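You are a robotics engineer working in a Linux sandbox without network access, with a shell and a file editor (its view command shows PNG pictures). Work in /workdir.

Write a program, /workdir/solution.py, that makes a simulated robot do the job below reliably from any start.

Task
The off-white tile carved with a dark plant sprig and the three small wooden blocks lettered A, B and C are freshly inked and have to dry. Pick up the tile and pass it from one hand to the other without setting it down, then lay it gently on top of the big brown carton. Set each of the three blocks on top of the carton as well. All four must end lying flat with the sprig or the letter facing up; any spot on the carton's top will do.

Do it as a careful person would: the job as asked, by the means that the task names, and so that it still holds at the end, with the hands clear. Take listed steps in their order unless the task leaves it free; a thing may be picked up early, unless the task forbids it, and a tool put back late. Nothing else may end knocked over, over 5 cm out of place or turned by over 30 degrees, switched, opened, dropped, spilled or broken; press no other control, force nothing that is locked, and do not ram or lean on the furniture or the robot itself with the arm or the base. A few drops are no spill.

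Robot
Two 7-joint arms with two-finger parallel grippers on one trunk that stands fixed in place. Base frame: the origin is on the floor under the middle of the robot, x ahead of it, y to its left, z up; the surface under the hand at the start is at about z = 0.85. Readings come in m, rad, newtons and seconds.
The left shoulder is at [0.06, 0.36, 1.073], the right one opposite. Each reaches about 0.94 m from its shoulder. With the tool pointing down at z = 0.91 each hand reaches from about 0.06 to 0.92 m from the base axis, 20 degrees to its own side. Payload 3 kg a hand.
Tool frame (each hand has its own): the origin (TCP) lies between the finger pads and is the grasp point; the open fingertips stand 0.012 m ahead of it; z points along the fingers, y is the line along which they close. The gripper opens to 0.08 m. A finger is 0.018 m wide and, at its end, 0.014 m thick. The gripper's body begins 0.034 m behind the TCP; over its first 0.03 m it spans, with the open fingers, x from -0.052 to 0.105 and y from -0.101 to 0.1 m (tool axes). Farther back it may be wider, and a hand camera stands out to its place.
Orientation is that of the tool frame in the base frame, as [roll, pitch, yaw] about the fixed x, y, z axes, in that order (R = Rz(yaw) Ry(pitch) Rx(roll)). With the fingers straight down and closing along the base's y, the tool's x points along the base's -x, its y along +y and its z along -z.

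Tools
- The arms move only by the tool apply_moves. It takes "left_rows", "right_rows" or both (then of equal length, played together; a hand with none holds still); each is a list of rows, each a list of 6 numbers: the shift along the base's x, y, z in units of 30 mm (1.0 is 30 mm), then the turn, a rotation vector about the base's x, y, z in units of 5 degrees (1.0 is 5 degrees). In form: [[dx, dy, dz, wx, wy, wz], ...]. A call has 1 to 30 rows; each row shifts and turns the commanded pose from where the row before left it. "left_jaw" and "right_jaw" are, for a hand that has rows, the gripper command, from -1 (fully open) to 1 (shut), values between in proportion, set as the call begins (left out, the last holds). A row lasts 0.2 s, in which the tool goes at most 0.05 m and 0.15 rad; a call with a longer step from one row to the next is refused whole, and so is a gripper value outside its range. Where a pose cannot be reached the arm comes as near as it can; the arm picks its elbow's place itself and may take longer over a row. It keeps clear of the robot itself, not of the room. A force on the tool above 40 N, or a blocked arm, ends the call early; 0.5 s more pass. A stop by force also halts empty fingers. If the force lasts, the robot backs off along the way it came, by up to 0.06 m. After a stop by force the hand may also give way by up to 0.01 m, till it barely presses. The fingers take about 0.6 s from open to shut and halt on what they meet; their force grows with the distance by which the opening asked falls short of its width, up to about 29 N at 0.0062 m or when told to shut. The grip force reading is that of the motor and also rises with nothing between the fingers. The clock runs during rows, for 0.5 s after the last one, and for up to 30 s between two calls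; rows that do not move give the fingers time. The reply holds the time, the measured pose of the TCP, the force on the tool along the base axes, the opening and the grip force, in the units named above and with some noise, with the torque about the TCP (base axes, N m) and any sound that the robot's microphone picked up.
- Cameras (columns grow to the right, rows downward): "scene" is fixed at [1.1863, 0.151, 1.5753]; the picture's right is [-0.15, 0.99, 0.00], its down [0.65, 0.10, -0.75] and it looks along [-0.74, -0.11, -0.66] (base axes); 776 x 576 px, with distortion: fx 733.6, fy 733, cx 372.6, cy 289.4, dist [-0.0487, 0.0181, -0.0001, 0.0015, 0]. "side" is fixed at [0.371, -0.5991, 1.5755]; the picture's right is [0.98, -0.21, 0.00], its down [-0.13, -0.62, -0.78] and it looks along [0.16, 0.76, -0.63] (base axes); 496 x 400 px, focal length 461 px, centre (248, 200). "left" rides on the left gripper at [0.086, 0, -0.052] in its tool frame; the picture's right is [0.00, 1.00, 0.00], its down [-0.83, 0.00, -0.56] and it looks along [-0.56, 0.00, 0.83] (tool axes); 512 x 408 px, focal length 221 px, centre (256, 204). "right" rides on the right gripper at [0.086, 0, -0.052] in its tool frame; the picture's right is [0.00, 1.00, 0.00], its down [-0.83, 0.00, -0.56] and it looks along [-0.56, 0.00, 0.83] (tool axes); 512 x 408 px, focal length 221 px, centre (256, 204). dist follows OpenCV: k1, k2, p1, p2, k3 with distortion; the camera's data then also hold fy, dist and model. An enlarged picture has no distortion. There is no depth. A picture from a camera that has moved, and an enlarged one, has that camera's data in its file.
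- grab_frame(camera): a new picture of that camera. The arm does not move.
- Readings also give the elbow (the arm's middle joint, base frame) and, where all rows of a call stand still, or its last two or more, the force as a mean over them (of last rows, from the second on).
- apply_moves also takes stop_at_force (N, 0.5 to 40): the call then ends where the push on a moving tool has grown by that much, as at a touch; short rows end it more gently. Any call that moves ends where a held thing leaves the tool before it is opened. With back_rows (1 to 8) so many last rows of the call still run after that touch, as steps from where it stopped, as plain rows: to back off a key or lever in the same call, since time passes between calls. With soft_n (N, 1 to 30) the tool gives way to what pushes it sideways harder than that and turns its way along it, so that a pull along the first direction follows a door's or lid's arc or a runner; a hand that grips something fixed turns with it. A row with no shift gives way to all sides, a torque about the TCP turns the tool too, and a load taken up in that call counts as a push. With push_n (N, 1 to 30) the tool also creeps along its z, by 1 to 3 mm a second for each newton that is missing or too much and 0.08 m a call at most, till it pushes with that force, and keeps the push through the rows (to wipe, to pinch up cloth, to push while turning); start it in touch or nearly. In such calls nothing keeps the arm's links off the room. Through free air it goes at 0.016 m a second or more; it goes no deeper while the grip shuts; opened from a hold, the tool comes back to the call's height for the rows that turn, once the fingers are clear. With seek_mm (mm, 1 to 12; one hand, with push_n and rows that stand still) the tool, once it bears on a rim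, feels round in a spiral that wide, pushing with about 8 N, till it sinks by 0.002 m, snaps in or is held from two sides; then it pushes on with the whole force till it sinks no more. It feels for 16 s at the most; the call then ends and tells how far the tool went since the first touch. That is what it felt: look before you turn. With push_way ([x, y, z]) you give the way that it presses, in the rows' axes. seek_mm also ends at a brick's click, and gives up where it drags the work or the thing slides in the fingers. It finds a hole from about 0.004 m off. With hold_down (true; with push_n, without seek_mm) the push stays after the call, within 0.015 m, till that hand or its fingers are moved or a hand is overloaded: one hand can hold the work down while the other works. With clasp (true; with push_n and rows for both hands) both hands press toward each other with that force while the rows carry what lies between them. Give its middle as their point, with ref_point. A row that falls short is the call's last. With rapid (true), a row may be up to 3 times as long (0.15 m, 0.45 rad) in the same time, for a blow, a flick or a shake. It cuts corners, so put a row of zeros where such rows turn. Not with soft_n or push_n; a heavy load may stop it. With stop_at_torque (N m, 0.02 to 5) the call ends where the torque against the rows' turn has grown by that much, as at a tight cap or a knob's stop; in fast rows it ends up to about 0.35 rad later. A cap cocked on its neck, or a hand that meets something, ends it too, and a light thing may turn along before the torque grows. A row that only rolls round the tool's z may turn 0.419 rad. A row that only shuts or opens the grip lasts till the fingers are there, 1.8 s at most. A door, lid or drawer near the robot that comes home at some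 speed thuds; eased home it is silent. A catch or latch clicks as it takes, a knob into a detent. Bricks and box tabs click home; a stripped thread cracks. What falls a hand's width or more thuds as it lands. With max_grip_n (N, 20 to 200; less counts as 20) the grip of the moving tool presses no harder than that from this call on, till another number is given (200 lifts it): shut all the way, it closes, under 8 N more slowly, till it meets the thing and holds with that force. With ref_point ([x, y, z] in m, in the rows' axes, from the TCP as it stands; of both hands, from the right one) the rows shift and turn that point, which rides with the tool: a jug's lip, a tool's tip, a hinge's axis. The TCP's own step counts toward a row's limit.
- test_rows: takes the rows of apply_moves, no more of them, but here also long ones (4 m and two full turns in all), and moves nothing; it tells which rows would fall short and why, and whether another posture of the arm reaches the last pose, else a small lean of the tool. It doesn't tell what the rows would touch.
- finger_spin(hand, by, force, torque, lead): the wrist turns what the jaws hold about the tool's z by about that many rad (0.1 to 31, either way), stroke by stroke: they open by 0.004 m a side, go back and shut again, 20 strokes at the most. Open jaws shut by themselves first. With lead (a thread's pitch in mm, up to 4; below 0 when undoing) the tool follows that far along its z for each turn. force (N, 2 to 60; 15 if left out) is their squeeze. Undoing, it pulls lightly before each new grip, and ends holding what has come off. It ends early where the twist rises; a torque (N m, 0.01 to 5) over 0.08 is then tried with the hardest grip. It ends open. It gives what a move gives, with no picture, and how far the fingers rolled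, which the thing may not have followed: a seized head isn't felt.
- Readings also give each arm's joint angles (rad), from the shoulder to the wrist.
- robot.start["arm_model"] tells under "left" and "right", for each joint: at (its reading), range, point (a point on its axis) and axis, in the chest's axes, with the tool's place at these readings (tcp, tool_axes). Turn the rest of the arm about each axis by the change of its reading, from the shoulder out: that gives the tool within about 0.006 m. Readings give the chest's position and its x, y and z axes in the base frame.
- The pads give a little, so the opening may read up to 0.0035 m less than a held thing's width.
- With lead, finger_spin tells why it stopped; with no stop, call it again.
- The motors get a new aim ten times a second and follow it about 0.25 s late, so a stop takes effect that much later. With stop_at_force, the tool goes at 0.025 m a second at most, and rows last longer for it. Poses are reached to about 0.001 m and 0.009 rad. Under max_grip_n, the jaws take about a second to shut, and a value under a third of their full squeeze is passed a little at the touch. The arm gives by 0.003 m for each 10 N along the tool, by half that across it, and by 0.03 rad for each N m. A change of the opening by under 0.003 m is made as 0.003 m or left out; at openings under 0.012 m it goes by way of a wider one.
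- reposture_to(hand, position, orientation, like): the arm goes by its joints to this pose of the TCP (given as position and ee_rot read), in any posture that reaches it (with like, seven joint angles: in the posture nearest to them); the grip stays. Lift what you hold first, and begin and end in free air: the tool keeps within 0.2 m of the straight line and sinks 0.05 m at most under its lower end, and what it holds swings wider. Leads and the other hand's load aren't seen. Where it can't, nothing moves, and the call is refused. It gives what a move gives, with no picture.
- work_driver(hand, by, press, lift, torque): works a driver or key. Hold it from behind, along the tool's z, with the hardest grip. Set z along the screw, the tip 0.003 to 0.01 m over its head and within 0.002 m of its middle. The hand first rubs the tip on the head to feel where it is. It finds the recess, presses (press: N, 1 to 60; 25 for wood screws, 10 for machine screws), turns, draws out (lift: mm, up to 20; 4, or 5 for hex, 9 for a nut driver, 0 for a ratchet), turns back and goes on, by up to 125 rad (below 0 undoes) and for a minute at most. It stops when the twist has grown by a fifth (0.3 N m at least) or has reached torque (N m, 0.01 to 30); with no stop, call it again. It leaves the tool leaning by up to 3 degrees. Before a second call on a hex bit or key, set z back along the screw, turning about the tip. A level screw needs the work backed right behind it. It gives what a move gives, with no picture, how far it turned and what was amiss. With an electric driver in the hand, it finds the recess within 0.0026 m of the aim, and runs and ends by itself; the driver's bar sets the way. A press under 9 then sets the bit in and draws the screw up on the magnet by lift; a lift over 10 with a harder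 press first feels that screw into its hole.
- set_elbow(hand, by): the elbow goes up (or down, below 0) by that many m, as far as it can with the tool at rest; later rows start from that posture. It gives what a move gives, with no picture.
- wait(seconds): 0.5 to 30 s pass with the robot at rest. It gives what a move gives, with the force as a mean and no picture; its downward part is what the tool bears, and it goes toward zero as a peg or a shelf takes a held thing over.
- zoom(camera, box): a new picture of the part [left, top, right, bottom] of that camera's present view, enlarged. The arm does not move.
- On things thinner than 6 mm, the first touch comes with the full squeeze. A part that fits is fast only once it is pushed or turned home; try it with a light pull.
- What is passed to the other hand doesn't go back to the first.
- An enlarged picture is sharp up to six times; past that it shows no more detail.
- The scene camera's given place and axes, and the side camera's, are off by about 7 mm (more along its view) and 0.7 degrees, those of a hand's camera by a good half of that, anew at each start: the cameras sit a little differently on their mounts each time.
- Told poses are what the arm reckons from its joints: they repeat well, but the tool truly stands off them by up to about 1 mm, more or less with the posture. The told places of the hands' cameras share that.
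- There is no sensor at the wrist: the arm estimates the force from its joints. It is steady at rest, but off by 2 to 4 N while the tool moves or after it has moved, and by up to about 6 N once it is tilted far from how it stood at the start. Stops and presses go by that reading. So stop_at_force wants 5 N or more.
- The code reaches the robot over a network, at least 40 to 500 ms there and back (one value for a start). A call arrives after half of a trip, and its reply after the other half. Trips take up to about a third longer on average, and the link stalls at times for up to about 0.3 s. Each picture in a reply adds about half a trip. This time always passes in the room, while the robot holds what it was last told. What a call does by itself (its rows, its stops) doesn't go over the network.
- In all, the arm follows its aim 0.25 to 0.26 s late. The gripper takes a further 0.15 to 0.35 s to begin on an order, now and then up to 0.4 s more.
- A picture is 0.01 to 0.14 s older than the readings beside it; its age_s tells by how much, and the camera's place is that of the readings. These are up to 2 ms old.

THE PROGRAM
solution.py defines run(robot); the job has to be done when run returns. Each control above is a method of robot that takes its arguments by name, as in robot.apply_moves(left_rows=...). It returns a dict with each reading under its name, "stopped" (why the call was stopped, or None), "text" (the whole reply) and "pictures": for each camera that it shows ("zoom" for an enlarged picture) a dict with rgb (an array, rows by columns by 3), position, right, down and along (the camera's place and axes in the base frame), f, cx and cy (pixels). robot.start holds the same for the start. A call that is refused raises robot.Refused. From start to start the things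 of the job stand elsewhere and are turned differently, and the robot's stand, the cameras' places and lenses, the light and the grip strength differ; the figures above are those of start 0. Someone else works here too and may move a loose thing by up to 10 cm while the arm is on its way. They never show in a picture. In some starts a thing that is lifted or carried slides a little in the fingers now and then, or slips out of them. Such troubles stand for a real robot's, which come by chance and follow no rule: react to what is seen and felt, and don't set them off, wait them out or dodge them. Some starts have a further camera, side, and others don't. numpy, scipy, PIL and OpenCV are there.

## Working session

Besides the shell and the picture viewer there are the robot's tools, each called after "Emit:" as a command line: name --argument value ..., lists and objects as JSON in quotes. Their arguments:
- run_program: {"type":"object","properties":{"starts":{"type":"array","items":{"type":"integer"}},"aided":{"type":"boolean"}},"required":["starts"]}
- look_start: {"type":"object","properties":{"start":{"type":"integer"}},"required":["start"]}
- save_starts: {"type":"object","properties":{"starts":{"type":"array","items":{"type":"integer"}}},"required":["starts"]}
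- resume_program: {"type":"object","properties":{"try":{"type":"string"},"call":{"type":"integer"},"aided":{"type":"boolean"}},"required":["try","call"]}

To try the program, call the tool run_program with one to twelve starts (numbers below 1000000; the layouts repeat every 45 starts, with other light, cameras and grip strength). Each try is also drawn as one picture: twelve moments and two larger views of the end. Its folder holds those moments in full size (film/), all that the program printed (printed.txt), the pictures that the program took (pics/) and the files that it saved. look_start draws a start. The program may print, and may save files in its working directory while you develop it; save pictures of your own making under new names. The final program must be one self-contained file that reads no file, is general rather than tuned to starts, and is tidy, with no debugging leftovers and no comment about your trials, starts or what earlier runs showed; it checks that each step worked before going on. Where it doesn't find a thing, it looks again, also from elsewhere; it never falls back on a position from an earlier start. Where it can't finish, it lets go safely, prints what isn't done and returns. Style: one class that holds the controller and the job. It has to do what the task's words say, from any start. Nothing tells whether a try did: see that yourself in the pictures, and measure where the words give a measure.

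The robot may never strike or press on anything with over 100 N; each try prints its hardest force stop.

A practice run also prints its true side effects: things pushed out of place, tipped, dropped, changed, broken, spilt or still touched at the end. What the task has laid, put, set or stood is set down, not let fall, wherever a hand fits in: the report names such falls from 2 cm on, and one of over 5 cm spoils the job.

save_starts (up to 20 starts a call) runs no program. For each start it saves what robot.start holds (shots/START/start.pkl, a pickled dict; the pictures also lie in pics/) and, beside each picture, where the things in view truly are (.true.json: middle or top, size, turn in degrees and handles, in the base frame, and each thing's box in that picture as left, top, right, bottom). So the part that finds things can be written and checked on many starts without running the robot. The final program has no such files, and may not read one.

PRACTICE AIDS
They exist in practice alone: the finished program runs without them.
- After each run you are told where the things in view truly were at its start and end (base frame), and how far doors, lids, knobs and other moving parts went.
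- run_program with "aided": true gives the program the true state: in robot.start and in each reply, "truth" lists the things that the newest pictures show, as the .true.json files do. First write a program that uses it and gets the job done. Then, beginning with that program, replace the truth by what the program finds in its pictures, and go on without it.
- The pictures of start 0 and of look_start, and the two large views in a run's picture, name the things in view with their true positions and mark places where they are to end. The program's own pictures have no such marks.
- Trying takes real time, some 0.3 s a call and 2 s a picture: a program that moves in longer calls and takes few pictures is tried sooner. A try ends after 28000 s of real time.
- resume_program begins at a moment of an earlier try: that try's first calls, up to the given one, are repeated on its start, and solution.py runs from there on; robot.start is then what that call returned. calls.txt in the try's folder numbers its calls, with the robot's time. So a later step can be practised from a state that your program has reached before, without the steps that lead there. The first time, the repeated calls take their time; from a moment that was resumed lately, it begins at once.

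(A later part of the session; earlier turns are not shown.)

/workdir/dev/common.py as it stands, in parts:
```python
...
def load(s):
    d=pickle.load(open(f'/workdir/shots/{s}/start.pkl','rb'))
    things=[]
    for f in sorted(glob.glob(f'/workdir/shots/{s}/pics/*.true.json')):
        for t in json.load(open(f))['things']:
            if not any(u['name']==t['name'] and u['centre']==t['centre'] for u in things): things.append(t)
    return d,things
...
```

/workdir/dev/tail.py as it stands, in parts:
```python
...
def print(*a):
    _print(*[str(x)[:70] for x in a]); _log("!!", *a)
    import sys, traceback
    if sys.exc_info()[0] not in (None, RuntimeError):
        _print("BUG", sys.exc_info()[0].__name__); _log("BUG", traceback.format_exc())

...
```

Emit:
run_program --starts '[306,307,308,309,310,311,312,313,314,315,316,317]'

```text
start 306: the program ran to its end; ended at 276 s after 125 calls; force stops 0; side effects: none; picture: runs/037_start306/film.png
truly, at the start (base frame, m): lino block middle [0.348, 0.229, 0.856], turned 179.0 degrees; stock carton middle [0.793, -0.172, 0.95], turned 95.0 degrees; type block middle [0.501, 0.095, 0.862], turned -141.0 degrees; type block middle [0.566, 0.001, 0.862], turned -60.0 degrees; type block middle [0.575, 0.286, 0.862], turned -86.0 degrees
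truly, at the end (base frame, m): lino block middle [0.709, -0.134, 1.056], turned -176.0 degrees; stock carton middle [0.792, -0.172, 0.95], turned 95.0 degrees; type block middle [0.729, -0.237, 1.062], turned -90.0 degrees; type block middle [0.802, -0.227, 1.062], turned 1.0 degrees; type block middle [0.804, -0.093, 1.062], turned 61.0 degrees
truly, parts that move: paper table etching paper drawer slides from 0 (shut) to 381 (open) mm: 0 at the start, 0 to 0 on the way, 0 at the end; paper table blotters drawer slides from 0 (shut) to 381 (open) mm: 0 at the start, 0 to 0 on the way, 0 at the end; easel ledge slides from 0 (shut) to 400 (open) mm: -0 at the start, -0 to -0 on the way, -0 at the end; paper table white mounts drawer slides from 0 (shut) to 381 (open) mm: 0 at the start, 0 to 0 on the way, 0 at the end; paper table cream mounts drawer slides from 0 (shut) to 381 (open) mm: 0 at the start, 0 to 0 on the way, 0 at the end
All four lie on the carton.

start 307: the program ran to its end; ended at 245 s after 107 calls; force stops 0; side effects: none; picture: runs/037_start307/film.png
truly, at the start (base frame, m): lino block middle [0.367, 0.173, 0.856], turned 138.0 degrees; stock carton middle [0.71, -0.13, 0.95], turned 4.0 degrees; type block middle [0.558, 0.329, 0.862], turned -89.0 degrees; type block middle [0.569, 0.072, 0.862], turned 35.0 degrees; type block middle [0.429, 0.292, 0.862], turned 33.0 degrees; etching paper middle [0.61, -0.11, 0.85], its own corners [[0.535, -0.205, 0.85], [0.685, -0.205, 0.85], [0.685, -0.015, 0.85], [0.535, -0.015, 0.85]], 100% lying open; edition book middle [0.4, -0.13, 0.859], turned 0.0 degrees; etching paper middle [0.42, -0.11, 0.85], its own corners [[0.345, -0.205, 0.85], [0.495, -0.205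, 0.85], [0.495, -0.015, 0.85], [0.345, -0.015, 0.85]], 100% lying open
truly, at the end (base frame, m): lino block middle [0.644, -0.069, 1.056], turned -177.0 degrees; stock carton middle [0.71, -0.13, 0.95], turned 4.0 degrees; type block middle [0.65, -0.184, 1.062], turned 61.0 degrees; type block middle [0.749, -0.09, 1.062], turned 60.0 degrees; type block middle [0.743, -0.015, 1.062], turned 91.0 degrees
truly, parts that move: paper table etching paper drawer slides from 0 (shut) to 381 (open) mm: 0 at the start, 0 to 0 on the way, 0 at the end; paper table blotters drawer slides from 0 (shut) to 381 (open) mm: 0 at the start, 0 to 0 on the way, 0 at the end; paper table white mounts drawer slides from 0 (shut) to 381 (open) mm: 0 at the start, 0 to 0 on the way, 0 at the end; easel ledge slides from 0 (shut) to 400 (open) mm: -0 at the start, -0 to -0 on the way, -0 at the end; paper table cream mounts drawer slides from 0 (shut) to 381 (open) mm: 0 at the start, 0 to 0 on the way, 0 at the end
All four lie on the carton.

start 308: the program ran to its end; ended at 233 s after 119 calls; force stops 0; side effects: none; picture: runs/037_start308/film.png
truly, at the start (base frame, m): lino block middle [0.385, 0.188, 0.856], turned 168.0 degrees; stock carton middle [0.807, -0.079, 0.95], turned 91.0 degrees; type block middle [0.607, 0.04, 0.862], turned 169.0 degrees; type block middle [0.649, 0.172, 0.862], turned 84.0 degrees; type block middle [0.519, 0.126, 0.862], turned -160.0 degrees; edition book middle [0.45, -0.13, 0.859], turned 0.0 degrees; etching paper middle [0.47, -0.11, 0.85], its own corners [[0.395, -0.205, 0.85], [0.545, -0.205, 0.85], [0.545, -0.015, 0.85], [0.395, -0.015, 0.85]], 100% lying open; etching paper middle [0.66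, -0.11, 0.85], its own corners [[0.585, -0.205, 0.85], [0.735, -0.205, 0.85], [0.735, -0.015, 0.85], [0.585, -0.015, 0.85]], 100% lying open
truly, at the end (base frame, m): lino block middle [0.726, -0.035, 1.056], turned 180.0 degrees; stock carton middle [0.807, -0.08, 0.95], turned 91.0 degrees; type block middle [0.812, -0.124, 1.062], turned 151.0 degrees; type block middle [0.826, -0.018, 1.062], turned -89.0 degrees; type block middle [0.711, -0.14, 1.062], turned 61.0 degrees
truly, parts that move: paper table etching paper drawer slides from 0 (shut) to 381 (open) mm: 0 at the start, 0 to 0 on the way, 0 at the end; paper table blotters drawer slides from 0 (shut) to 381 (open) mm: 0 at the start, 0 to 0 on the way, 0 at the end; paper table white mounts drawer slides from 0 (shut) to 381 (open) mm: 0 at the start, 0 to 0 on the way, 0 at the end
All four lie on the carton.

start 309: the program ran to its end; ended at 324 s after 151 calls; force stops 0; side effects: none; picture: runs/037_start309/film.png
truly, at the start (base frame, m): lino block middle [0.362, 0.112, 0.856], turned 111.0 degrees; stock carton middle [0.783, -0.177, 0.95], turned -5.0 degrees; type block middle [0.476, 0.166, 0.862], turned -166.0 degrees; type block middle [0.622, 0.263, 0.862], turned -79.0 degrees; type block middle [0.49, 0.267, 0.862], turned -28.0 degrees; etching paper middle [0.61, -0.16, 0.85], its own corners [[0.535, -0.255, 0.85], [0.685, -0.255, 0.85], [0.685, -0.065, 0.85], [0.535, -0.065, 0.85]], 100% lying open; painting middle [0.62, 0.68, 1.015], turned 180.0 degrees; edition book middle [0.4, -0.18, 0.859], turned 0.0 degrees; etching paper middle [0.42, -0.16, 0.85], its own corners [[0.345, -0.255, 0.85], [0.495, -0.255, 0.85], [0.495, -0.065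, 0.85], [0.345, -0.065, 0.85]], 100% lying open
truly, at the end (base frame, m): lino block middle [0.728, -0.111, 1.056], turned 173.0 degrees; stock carton middle [0.782, -0.177, 0.95], turned -5.0 degrees; type block middle [0.714, -0.236, 1.062], turned -180.0 degrees; type block middle [0.792, -0.202, 1.062], turned 120.0 degrees; type block middle [0.787, -0.259, 1.062], turned -89.0 degrees
truly, parts that move: paper table etching paper drawer slides from 0 (shut) to 381 (open) mm: 0 at the start, 0 to 0 on the way, 0 at the end; paper table blotters drawer slides from 0 (shut) to 381 (open) mm: 0 at the start, 0 to 0 on the way, 0 at the end; paper table white mounts drawer slides from 0 (shut) to 381 (open) mm: 0 at the start, 0 to 0 on the way, 0 at the end; easel ledge slides from 0 (shut) to 400 (open) mm: -0 at the start, -0 to -0 on the way, -0 at the end
Trouble: the left hand didn't get hold of C
Trouble: it found no way there; nothing moved
All four lie on the carton.

start 310: the program ran to its end; ended at 310 s after 129 calls; force stops 0; side effects: none; picture: runs/037_start310/film.png
truly, at the start (base frame, m): lino block middle [0.371, 0.226, 0.856], turned -94.0 degrees; stock carton middle [0.82, -0.15, 0.95], turned 90.0 degrees; type block middle [0.503, 0.043, 0.862], turned 45.0 degrees; type block middle [0.627, 0.01, 0.862], turned -36.0 degrees; type block middle [0.478, 0.194, 0.862], turned -142.0 degrees; etching paper middle [0.61, -0.16, 0.85], its own corners [[0.535, -0.255, 0.85], [0.685, -0.255, 0.85], [0.685, -0.065, 0.85], [0.535, -0.065, 0.85]], 100% lying open
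truly, at the end (base frame, m): lino block middle [0.739, -0.112, 1.056], turned -2.0 degrees; stock carton middle [0.819, -0.15, 0.95], turned 90.0 degrees; type block middle [0.736, -0.228, 1.062], turned 90.0 degrees; type block middle [0.841, -0.151, 1.062], turned 0.0 degrees; type block middle [0.797, -0.228, 1.062], turned 90.0 degrees
truly, parts that move: paper table etching paper drawer slides from 0 (shut) to 381 (open) mm: 0 at the start, 0 to 0 on the way, 0 at the end; paper table blotters drawer slides from 0 (shut) to 381 (open) mm: 0 at the start, 0 to 0 on the way, 0 at the end; easel ledge slides from 0 (shut) to 400 (open) mm: -0 at the start, -0 to -0 on the way, -0 at the end; paper table white mounts drawer slides from 0 (shut) to 381 (open) mm: 0 at the start, 0 to 0 on the way, 0 at the end; paper table cream mounts drawer slides from 0 (shut) to 381 (open) mm: 0 at the start, 0 to 0 on the way, 0 at the end
All four lie on the carton.

start 311: the program ran to its end; ended at 319 s after 135 calls; force stops 0; side effects: none; picture: runs/037_start311/film.png
truly, at the start (base frame, m): lino block middle [0.38, 0.179, 0.856], turned -116.0 degrees; stock carton middle [0.714, -0.179, 0.95], turned -13.0 degrees; type block middle [0.585, 0.204, 0.862], turned 48.0 degrees; type block middle [0.567, 0.045, 0.862], turned -126.0 degrees; type block middle [0.495, 0.017, 0.862], turned 172.0 degrees; edition book middle [0.4, -0.18, 0.859], turned 0.0 degrees; etching paper middle [0.42, -0.16, 0.85], its own corners [[0.345, -0.255, 0.85], [0.495, -0.255, 0.85], [0.495, -0.065, 0.85], [0.345, -0.065, 0.85]], 100% lying open; etching paper middle [0.61, -0.16, 0.85], its own corners [[0.535, -0.255, 0.85], [0.685, -0.255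, 0.85], [0.685, -0.065, 0.85], [0.535, -0.065, 0.85]], 100% lying open
truly, at the end (base frame, m): lino block middle [0.671, -0.102, 1.056], turned -14.0 degrees; stock carton middle [0.715, -0.179, 0.95], turned -13.0 degrees; type block middle [0.742, -0.254, 1.062], turned 1.0 degrees; type block middle [0.765, -0.152, 1.062], turned -120.0 degrees; type block middle [0.656, -0.231, 1.062], turned 120.0 degrees
truly, parts that move: paper table etching paper drawer slides from 0 (shut) to 381 (open) mm: 0 at the start, 0 to 0 on the way, 0 at the end; paper table blotters drawer slides from 0 (shut) to 381 (open) mm: 0 at the start, 0 to 0 on the way, 0 at the end; paper table white mounts drawer slides from 0 (shut) to 381 (open) mm: 0 at the start, 0 to 0 on the way, 0 at the end
Trouble: A slipped out of the left hand
All four lie on the carton.

start 312: the program ran to its end; ended at 326 s after 158 calls; force stops 0; side effects: none; picture: runs/037_start312/film.png
truly, at the start (base frame, m): lino block middle [0.361, 0.127, 0.856], turned 146.0 degrees; stock carton middle [0.803, -0.117, 0.95], turned -179.0 degrees; type block middle [0.515, 0.16, 0.862], turned 8.0 degrees; type block middle [0.553, 0.028, 0.862], turned -51.0 degrees; type block middle [0.478, 0.293, 0.862], turned -52.0 degrees; etching paper middle [0.61, -0.11, 0.85], its own corners [[0.535, -0.205, 0.85], [0.685, -0.205, 0.85], [0.685, -0.015, 0.85], [0.535, -0.015, 0.85]], 100% lying open
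truly, at the end (base frame, m): lino block middle [0.742, -0.056, 1.056], turned 180.0 degrees; stock carton middle [0.802, -0.117, 0.95], turned -179.0 degrees; type block middle [0.785, -0.152, 1.062], turned 60.0 degrees; type block middle [0.786, -0.227, 1.062], turned -89.0 degrees; type block middle [0.724, -0.183, 1.062], turned 151.0 degrees
truly, parts that move: paper table etching paper drawer slides from 0 (shut) to 381 (open) mm: 0 at the start, 0 to 0 on the way, 0 at the end; paper table blotters drawer slides from 0 (shut) to 381 (open) mm: 0 at the start, 0 to 0 on the way, 0 at the end; paper table white mounts drawer slides from 0 (shut) to 381 (open) mm: 0 at the start, 0 to 0 on the way, 0 at the end; paper table cream mounts drawer slides from 0 (shut) to 381 (open) mm: 0 at the start, 0 to 0 on the way, 0 at the end; easel ledge slides from 0 (shut) to 400 (open) mm: -0 at the start, -0 to -0 on the way, -0 at the end
Trouble: B slipped out of the right hand
Trouble: B slipped out of the right hand
All four lie on the carton.

start 313: the program ran to its end; ended at 289 s after 128 calls; force stops 0; side effects: none; picture: runs/037_start313/film.png
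truly, at the start (base frame, m): lino block middle [0.48, 0.053, 0.856], turned 159.0 degrees; stock carton middle [0.838, -0.184, 0.95], turned -178.0 degrees; type block middle [0.627, -0.021, 0.862], turned 82.0 degrees; type block middle [0.604, 0.162, 0.862], turned -144.0 degrees; type block middle [0.365, 0.259, 0.862], turned 33.0 degrees; press felt middle [0.792, 0.132, 0.851], its own corners [[0.666, 0.009, 0.851], [0.905, 0.005, 0.851], [0.912, 0.246, 0.851], [0.673, 0.251, 0.851]], 100% lying open
truly, at the end (base frame, m): lino block middle [0.778, -0.123, 1.056], turned -180.0 degrees; stock carton middle [0.838, -0.184, 0.95], turned -178.0 degrees; type block middle [0.854, -0.233, 1.062], turned 90.0 degrees; type block middle [0.851, -0.146, 1.062], turned -180.0 degrees; type block middle [0.779, -0.249, 1.062], turned 0.0 degrees
truly, parts that move: paper table etching paper drawer slides from 0 (shut) to 381 (open) mm: 0 at the start, 0 to 0 on the way, 0 at the end; paper table blotters drawer slides from 0 (shut) to 381 (open) mm: 0 at the start, 0 to 0 on the way, 0 at the end; paper table white mounts drawer slides from 0 (shut) to 381 (open) mm: 0 at the start, 0 to 0 on the way, 0 at the end; paper table cream mounts drawer slides from 0 (shut) to 381 (open) mm: 0 at the start, 0 to 0 on the way, 0 at the end
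Trouble: B slipped out of the right hand
All four lie on the carton.

start 314: the program ran to its end; ended at 225 s after 107 calls; force stops 0; side effects: none; picture: runs/037_start314/film.png
truly, at the start (base frame, m): lino block middle [0.376, 0.177, 0.856], turned 59.0 degrees; stock carton middle [0.812, -0.175, 0.95], turned -84.0 degrees; type block middle [0.626, 0.078, 0.862], turned -75.0 degrees; type block middle [0.509, 0.087, 0.862], turned -83.0 degrees; type block middle [0.524, 0.016, 0.862], turned -88.0 degrees; edition book middle [0.4, -0.18, 0.859], turned 0.0 degrees; etching paper middle [0.61, -0.16, 0.85], its own corners [[0.535, -0.255, 0.85], [0.685, -0.255, 0.85], [0.685, -0.065, 0.85], [0.535, -0.065, 0.85]], 100% lying open; etching paper middle [0.42, -0.16, 0.85], its own corners [[0.345, -0.255, 0.85], [0.495, -0.255, 0.85], [0.495, -0.065, 0.85], [0.345, -0.065, 0.85]], 100% lying open
truly, at the end (base frame, m): lino block middle [0.774, -0.153, 1.056], turned 141.0 degrees; stock carton middle [0.812, -0.175, 0.95], turned -84.0 degrees; type block middle [0.802, -0.269, 1.062], turned -90.0 degrees; type block middle [0.712, -0.114, 1.062], turned -30.0 degrees; type block middle [0.727, -0.262, 1.062], turned -120.0 degrees
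truly, parts that move: paper table etching paper drawer slides from 0 (shut) to 381 (open) mm: 0 at the start, 0 to 0 on the way, 0 at the end; paper table blotters drawer slides from 0 (shut) to 381 (open) mm: 0 at the start, 0 to 0 on the way, 0 at the end; paper table white mounts drawer slides from 0 (shut) to 381 (open) mm: 0 at the start, 0 to 0 on the way, 0 at the end
All four lie on the carton.

start 315: the program ran to its end; ended at 330 s after 130 calls; force stops 0; side effects: none; picture: runs/037_start315/film.png
truly, at the start (base frame, m): lino block middle [0.42, 0.078, 0.856], turned -144.0 degrees; stock carton middle [0.731, -0.126, 0.95], turned 94.0 degrees; type block middle [0.615, 0.217, 0.862], turned 10.0 degrees; type block middle [0.606, 0.325, 0.862], turned -59.0 degrees; type block middle [0.462, 0.301, 0.862], turned -128.0 degrees; edition book middle [0.4, -0.13, 0.859], turned 0.0 degrees; etching paper middle [0.42, -0.11, 0.85], its own corners [[0.345, -0.205, 0.85], [0.495, -0.205, 0.85], [0.495, -0.015, 0.85], [0.345, -0.015, 0.85]], 100% lying open
truly, at the end (base frame, m): lino block middle [0.679, -0.115, 1.056], turned -132.0 degrees; stock carton middle [0.731, -0.126, 0.95], turned 94.0 degrees; type block middle [0.808, -0.076, 1.062], turned 150.0 degrees; type block middle [0.64, -0.209, 1.062], turned 60.0 degrees; type block middle [0.746, -0.036, 1.062], turned 91.0 degrees
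truly, parts that move: paper table etching paper drawer slides from 0 (shut) to 381 (open) mm: 0 at the start, 0 to 0 on the way, 0 at the end; paper table blotters drawer slides from 0 (shut) to 381 (open) mm: 0 at the start, 0 to 0 on the way, 0 at the end; paper table white mounts drawer slides from 0 (shut) to 381 (open) mm: 0 at the start, 0 to 0 on the way, 0 at the end; paper table cream mounts drawer slides from 0 (shut) to 381 (open) mm: 0 at the start, 0 to 0 on the way, 0 at the end; easel ledge slides from 0 (shut) to 400 (open) mm: -0 at the start, -0 to -0 on the way, -0 at the end
All four lie on the carton.

start 316: the program ran to its end; ended at 261 s after 106 calls; force stops 0; side effects: none; picture: runs/037_start316/film.png
truly, at the start (base frame, m): lino block middle [0.358, 0.237, 0.856], turned -173.0 degrees; stock carton middle [0.78, -0.166, 0.95], turned -94.0 degrees; type block middle [0.596, 0.009, 0.862], turned -96.0 degrees; type block middle [0.503, -0.021, 0.862], turned 86.0 degrees; type block middle [0.484, 0.089, 0.862], turned 72.0 degrees; etching paper middle [0.61, -0.16, 0.85], its own corners [[0.535, -0.255, 0.85], [0.685, -0.255, 0.85], [0.685, -0.065, 0.85], [0.535, -0.065, 0.85]], 100% lying open; edition book middle [0.4, -0.18, 0.859], turned 0.0 degrees; etching paper middle [0.42, -0.16, 0.85], its own corners [[0.345, -0.255, 0.85], [0.495, -0.255, 0.85], [0.495, -0.065, 0.85], [0.345, -0.065, 0.85]], 100% lying open
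truly, at the end (base frame, m): lino block middle [0.725, -0.139, 1.056], turned -155.0 degrees; stock carton middle [0.78, -0.166, 0.95], turned -94.0 degrees; type block middle [0.831, -0.127, 1.062], turned -60.0 degrees; type block middle [0.781, -0.244, 1.062], turned 90.0 degrees; type block middle [0.663, -0.235, 1.062], turned 1.0 degrees
truly, parts that move: paper table etching paper drawer slides from 0 (shut) to 381 (open) mm: 0 at the start, 0 to 0 on the way, 0 at the end; paper table blotters drawer slides from 0 (shut) to 381 (open) mm: 0 at the start, 0 to 0 on the way, 0 at the end; easel ledge slides from 0 (shut) to 400 (open) mm: -0 at the start, -0 to -0 on the way, -0 at the end
All four lie on the carton.

start 317: the program ran to its end; ended at 247 s after 117 calls; force stops 0; side effects: none; picture: runs/037_start317/film.png
truly, at the start (base frame, m): lino block middle [0.464, 0.072, 0.856], turned -150.0 degrees; stock carton middle [0.782, -0.143, 0.95], turned 98.0 degrees; type block middle [0.575, 0.251, 0.862], turned 51.0 degrees; type block middle [0.59, 0.113, 0.862], turned -10.0 degrees; type block middle [0.368, 0.286, 0.862], turned -86.0 degrees; edition book middle [0.4, -0.18, 0.859], turned 0.0 degrees; etching paper middle [0.42, -0.16, 0.85], its own corners [[0.345, -0.255, 0.85], [0.495, -0.255, 0.85], [0.495, -0.065, 0.85], [0.345, -0.065, 0.85]], 100% lying open; etching paper middle [0.61, -0.16, 0.85], its own corners [[0.535, -0.255, 0.85], [0.685, -0.255, 0.85], [0.685, -0.065, 0.85], [0.535, -0.065, 0.85]], 100% lying open
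truly, at the end (base frame, m): lino block middle [0.727, -0.136, 1.056], turned -127.0 degrees; stock carton middle [0.781, -0.143, 0.95], turned 98.0 degrees; type block middle [0.788, -0.053, 1.062], turned -90.0 degrees; type block middle [0.799, -0.23, 1.062], turned -90.0 degrees; type block middle [0.675, -0.204, 1.062], turned 0.0 degrees
truly, parts that move: paper table etching paper drawer slides from 0 (shut) to 381 (open) mm: 0 at the start, 0 to 0 on the way, 0 at the end; paper table blotters drawer slides from 0 (shut) to 381 (open) mm: 0 at the start, 0 to 0 on the way, 0 at the end; paper table white mounts drawer slides from 0 (shut) to 381 (open) mm: 0 at the start, 0 to 0 on the way, 0 at the end; paper table cream mounts drawer slides from 0 (shut) to 381 (open) mm: 0 at the start, 0 to 0 on the way, 0 at the end; easel ledge slides from 0 (shut) to 400 (open) mm: -0 at the start, -0 to -0 on the way, -0 at the end
All four lie on the carton.
```

```bash
cd /workdir; ls runs/037_start309 runs/037_start309/film; ls runs/037_start309/pics | tail -5; tail -4 runs/037_start309/calls.txt | cut -c1-200
```

```text
runs/037_start309:
calls.txt
film
film.png
pics
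printed.txt
solution.py

runs/037_start309/film:
00_0s.png
01_22s.png
02_51s.png
03_68s.png
04_87s.png
05_104s.png
06_133s.png
07_165s.png
08_208s.png
09_236s.png
10_281s.png
11_324s.png
166_right.png
178_right.json
178_right.png
180_right.json
180_right.png
147 317.9 s grab_frame
148 320.8 s apply_moves
149 320.9 s grab_frame
150 324.1 s apply_moves
```

View /workdir/runs/037_start309/film.png

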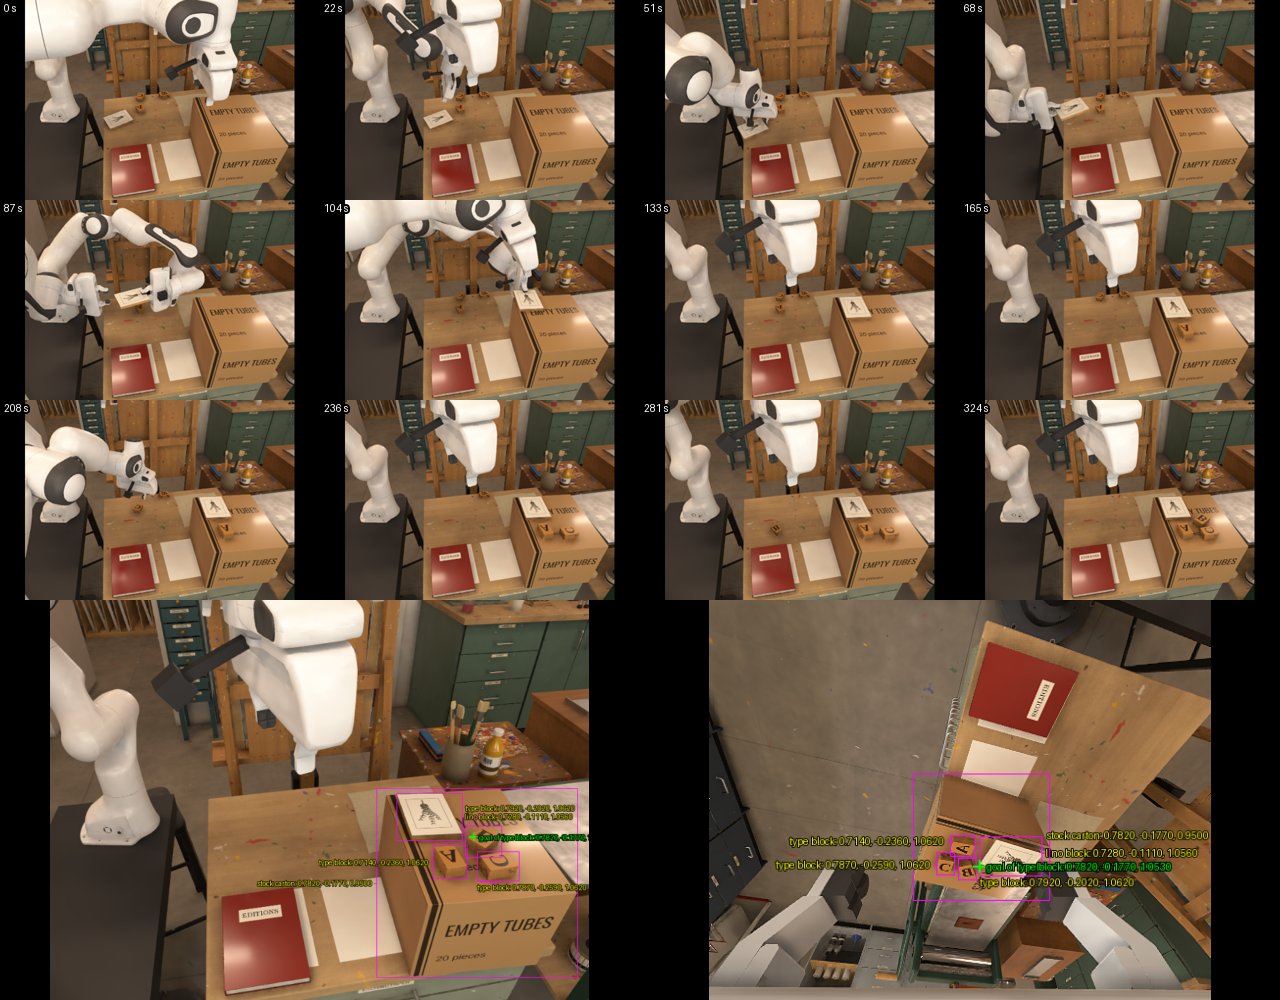

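```bash
cd /workdir; cat > dev/ends.py <<'E'
import sys, glob, json, cv2, numpy as np
run=sys.argv[1]; tiles=[]
for d in sorted(glob.glob(f'/workdir/runs/{run}_start*')):
    p=sorted(glob.glob(d+'/pics/*_*.png'), key=lambda s:int(s.split('/')[-1].split('_')[0]))[-1]
    j=json.load(open(p[:-4]+'.json')); im=cv2.imread(p)
    pos=np.array(j['position']); R=np.array([j['right'],j['down'],j['along']]).T
    f=j.get('f') or j.get('focal'); cx=j['cx']; cy=j['cy']
    g=np.linspace(-0.21,0.21,320); y,x=np.meshgrid(-g,-g)
    P=np.stack([0.76+x,-0.15+y,1.07+0*x],-1); L=(P-pos)@R
    m=(f*L[...,:2]/L[...,2:]+[cx,cy]).astype(np.float32)
    t=cv2.remap(im,m,None,cv2.INTER_CUBIC)
    cv2.putText(t,d.split('start')[-1],(5,20),0,0.7,(255,255,255),2); tiles.append(t)
while len(tiles)%4: tiles.append(0*tiles[0])
cv2.imwrite('/workdir/dev/ends.png',np.vstack([np.hstack(tiles[i:i+4]) for i in range(0,len(tiles),4)]))
E
python dev/ends.py 037; grep "Trouble\|Not on\|Error\|RESORT" dev/f3.txt | head; wc -l dev/f3.txt
```

```text
99 dev/f3.txt
```

View /workdir/dev/ends.png

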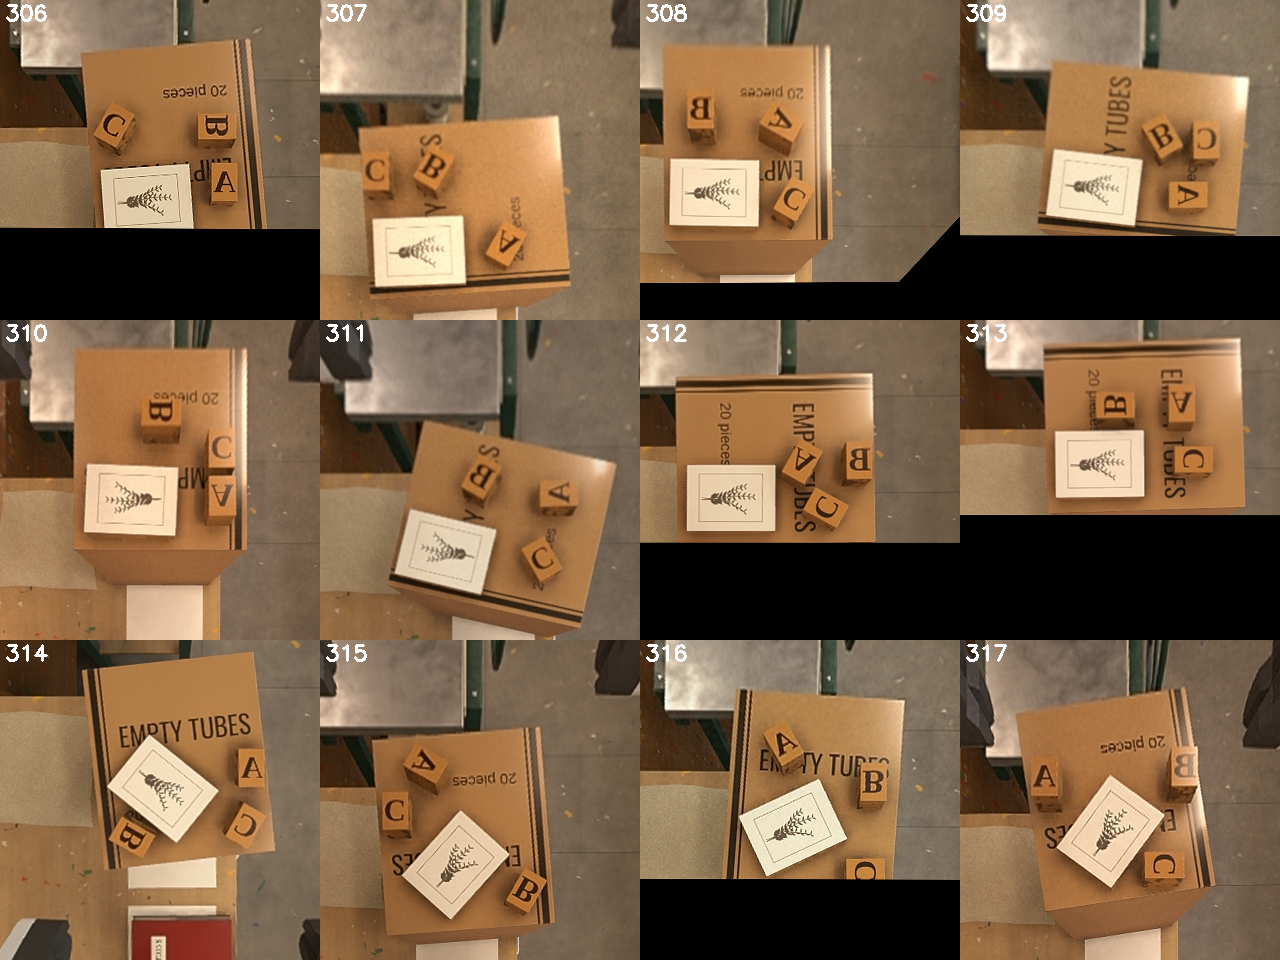

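```bash
cd /workdir/runs/037_start309; awk '$2>165 && $2<215' calls.txt | tr '\n' ';' | cut -c1-1200; echo; ls pics/*.png | tr '\n' ' '; python - <<'E'
import glob,json
for p in sorted(glob.glob('pics/*.json')):
    j=json.load(open(p)); print(p[5:-5], [round(v,3) for v in j['position']], j.get('time'))
E
```

```text
75 168.1 s apply_moves;76 169.1 s apply_moves;77 169.2 s grab_frame;78 170.9 s apply_moves;79 173.1 s apply_moves;80 174.9 s apply_moves;81 176.3 s apply_moves;82 178.0 s apply_moves;83 181.2 s apply_moves;84 183.1 s apply_moves;85 183.2 s grab_frame;86 185.0 s apply_moves;87 185.1 s grab_frame;88 187.8 s apply_moves;89 188.8 s apply_moves;90 189.0 s grab_frame;91 190.8 s apply_moves;92 190.9 s grab_frame;93 193.0 s apply_moves;94 193.2 s grab_frame;95 207.7 s apply_moves;96 207.8 s grab_frame;97 209.5 s apply_moves;98 211.7 s apply_moves;99 213.4 s apply_moves;

pics/000_left.png pics/000_right.png pics/000_scene.png pics/000_side.png pics/005_right.png pics/007_right.png pics/010_left.png pics/012_left.png pics/014_left.png pics/017_left.png pics/021_right.png pics/025_right.png pics/028_right.png pics/031_right.png pics/034_left.png pics/042_left.png pics/054_right.png pics/057_right.png pics/064_right.png pics/068_left.png pics/072_left.png pics/073_right.png pics/076_left.png pics/080_right.png pics/092_right.png pics/097_left.png pics/106_right.png pics/109_right.png pics/112_left.png pics/114_left.png pics/116_left.png pics/119_right.png pics/131_right.png pics/135_left.png pics/152_left.png pics/155_right.png pics/157_right.png pics/159_left.png pics/162_left.png pics/164_left.png pics/166_right.png pics/178_right.png pics/180_right.png 000_left [0.488, 0.313, 1.273] None
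000_right [0.534, -0.227, 1.281] None
000_scene [0.399, -0.691, 1.575] None
000_side [1.489, 0.215, 1.749] None
005_right [0.5, -0.24, 1.422] None
007_right [0.359, -0.34, 1.421] None
010_left [0.549, 0.17, 1.27] None
012_left [0.399, 0.21, 1.3] None
014_left [0.28, 0.38, 1.401] None
017_left [0.341, 0.099, 1.1] None
021_right [0.366, 0.078, 1.0] None
025_right [0.362, 0.07, 0.919] None
028_right [0.334, 0.012, 0.92] None
031_right [0.319, -0.013, 1.0] None
034_left [0.279, 0.38, 1.399] None
042_left [0.434, 0.016, 1.3] None
054_right [0.526, -0.178, 1.306] None
057_right [0.526, -0.178, 1.305] None
064_right [0.526, -0.178, 1.305] None
068_left [0.614, 0.055, 1.168] None
072_left [0.62, 0.045, 1.087] None
073_right [0.358, -0.34, 1.421] None
076_left [0.62, 0.005, 1.168] None
080_right [0.495, 0.083, 1.0] None
092_right [0.716, -0.322, 1.165] None
097_left [0.453, 0.288, 1.036] None
106_right [0.499, -0.24, 1.422] None
109_right [0.36, -0.34, 1.421] None
112_left [0.55, 0.171, 1.271] None
114_left [0.4, 0.21, 1.302] None
116_left [0.281, 0.38, 1.401] None
119_right [0.423, 0.095, 1.001] None
131_right [0.703, -0.26, 1.164] None
135_left [0.582, 0.254, 1.037] None
152_left [0.42, 0.058, 1.001] None
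155_right [0.499, -0.239, 1.421] None
157_right [0.359, -0.34, 1.42] None
159_left [0.55, 0.17, 1.27] None
162_left [0.399, 0.21, 1.3] None
164_left [0.28, 0.381, 1.401] None
166_right [0.369, -0.022, 1.0] None
178_right [0.751, -0.127, 1.165] None
180_right [0.602, -0.179, 1.362] None
```

```bash
cd /workdir/runs/037_start309; python - <<'E'
import cv2,numpy as np
ims=[cv2.imread(f'pics/{n}.png') for n in ('014_left','097_left','112_left','116_left')]
cv2.imwrite('/workdir/dev/o.png',np.vstack([np.hstack(ims[:2]),np.hstack(ims[2:])]))
E
```

```text
(no output)
```

View /workdir/dev/o.png

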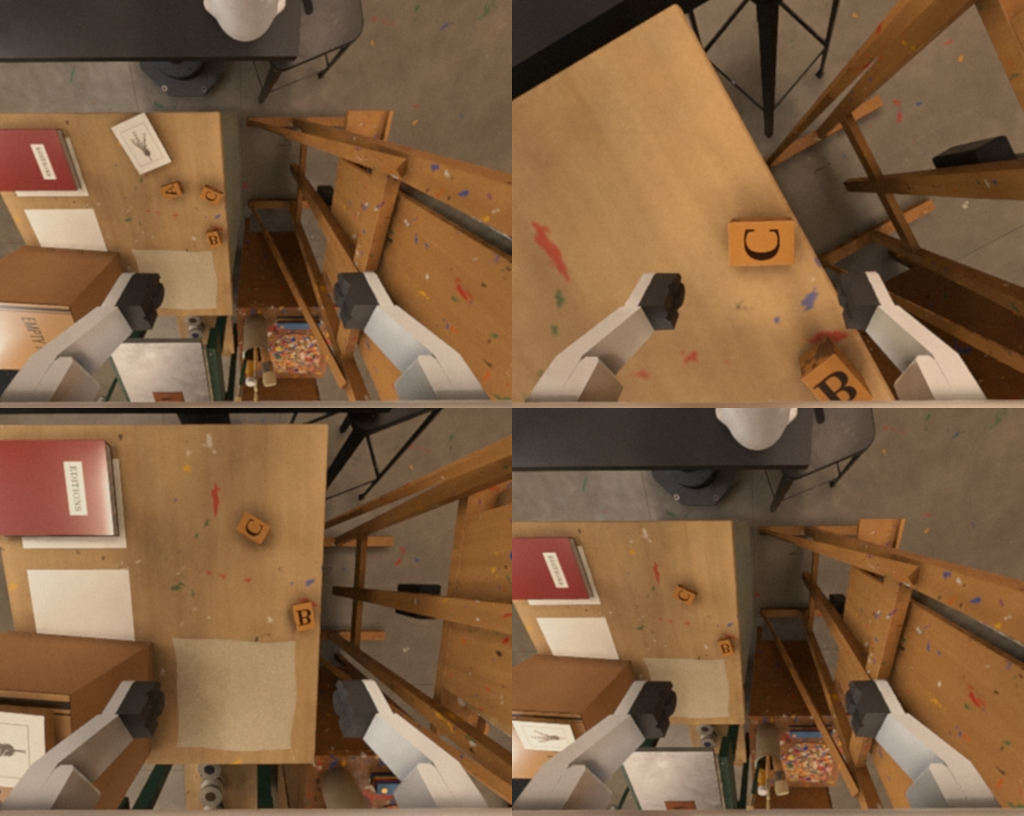

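```bash
pkill -f fuzz.py; cd /workdir; grep -c "" dev/f3.txt; grep "Trouble\|Not on\|Error\|RESORT" dev/f3.txt | head -3; cmp solution.py dev/job.py && echo same
```

```text
101
same
```

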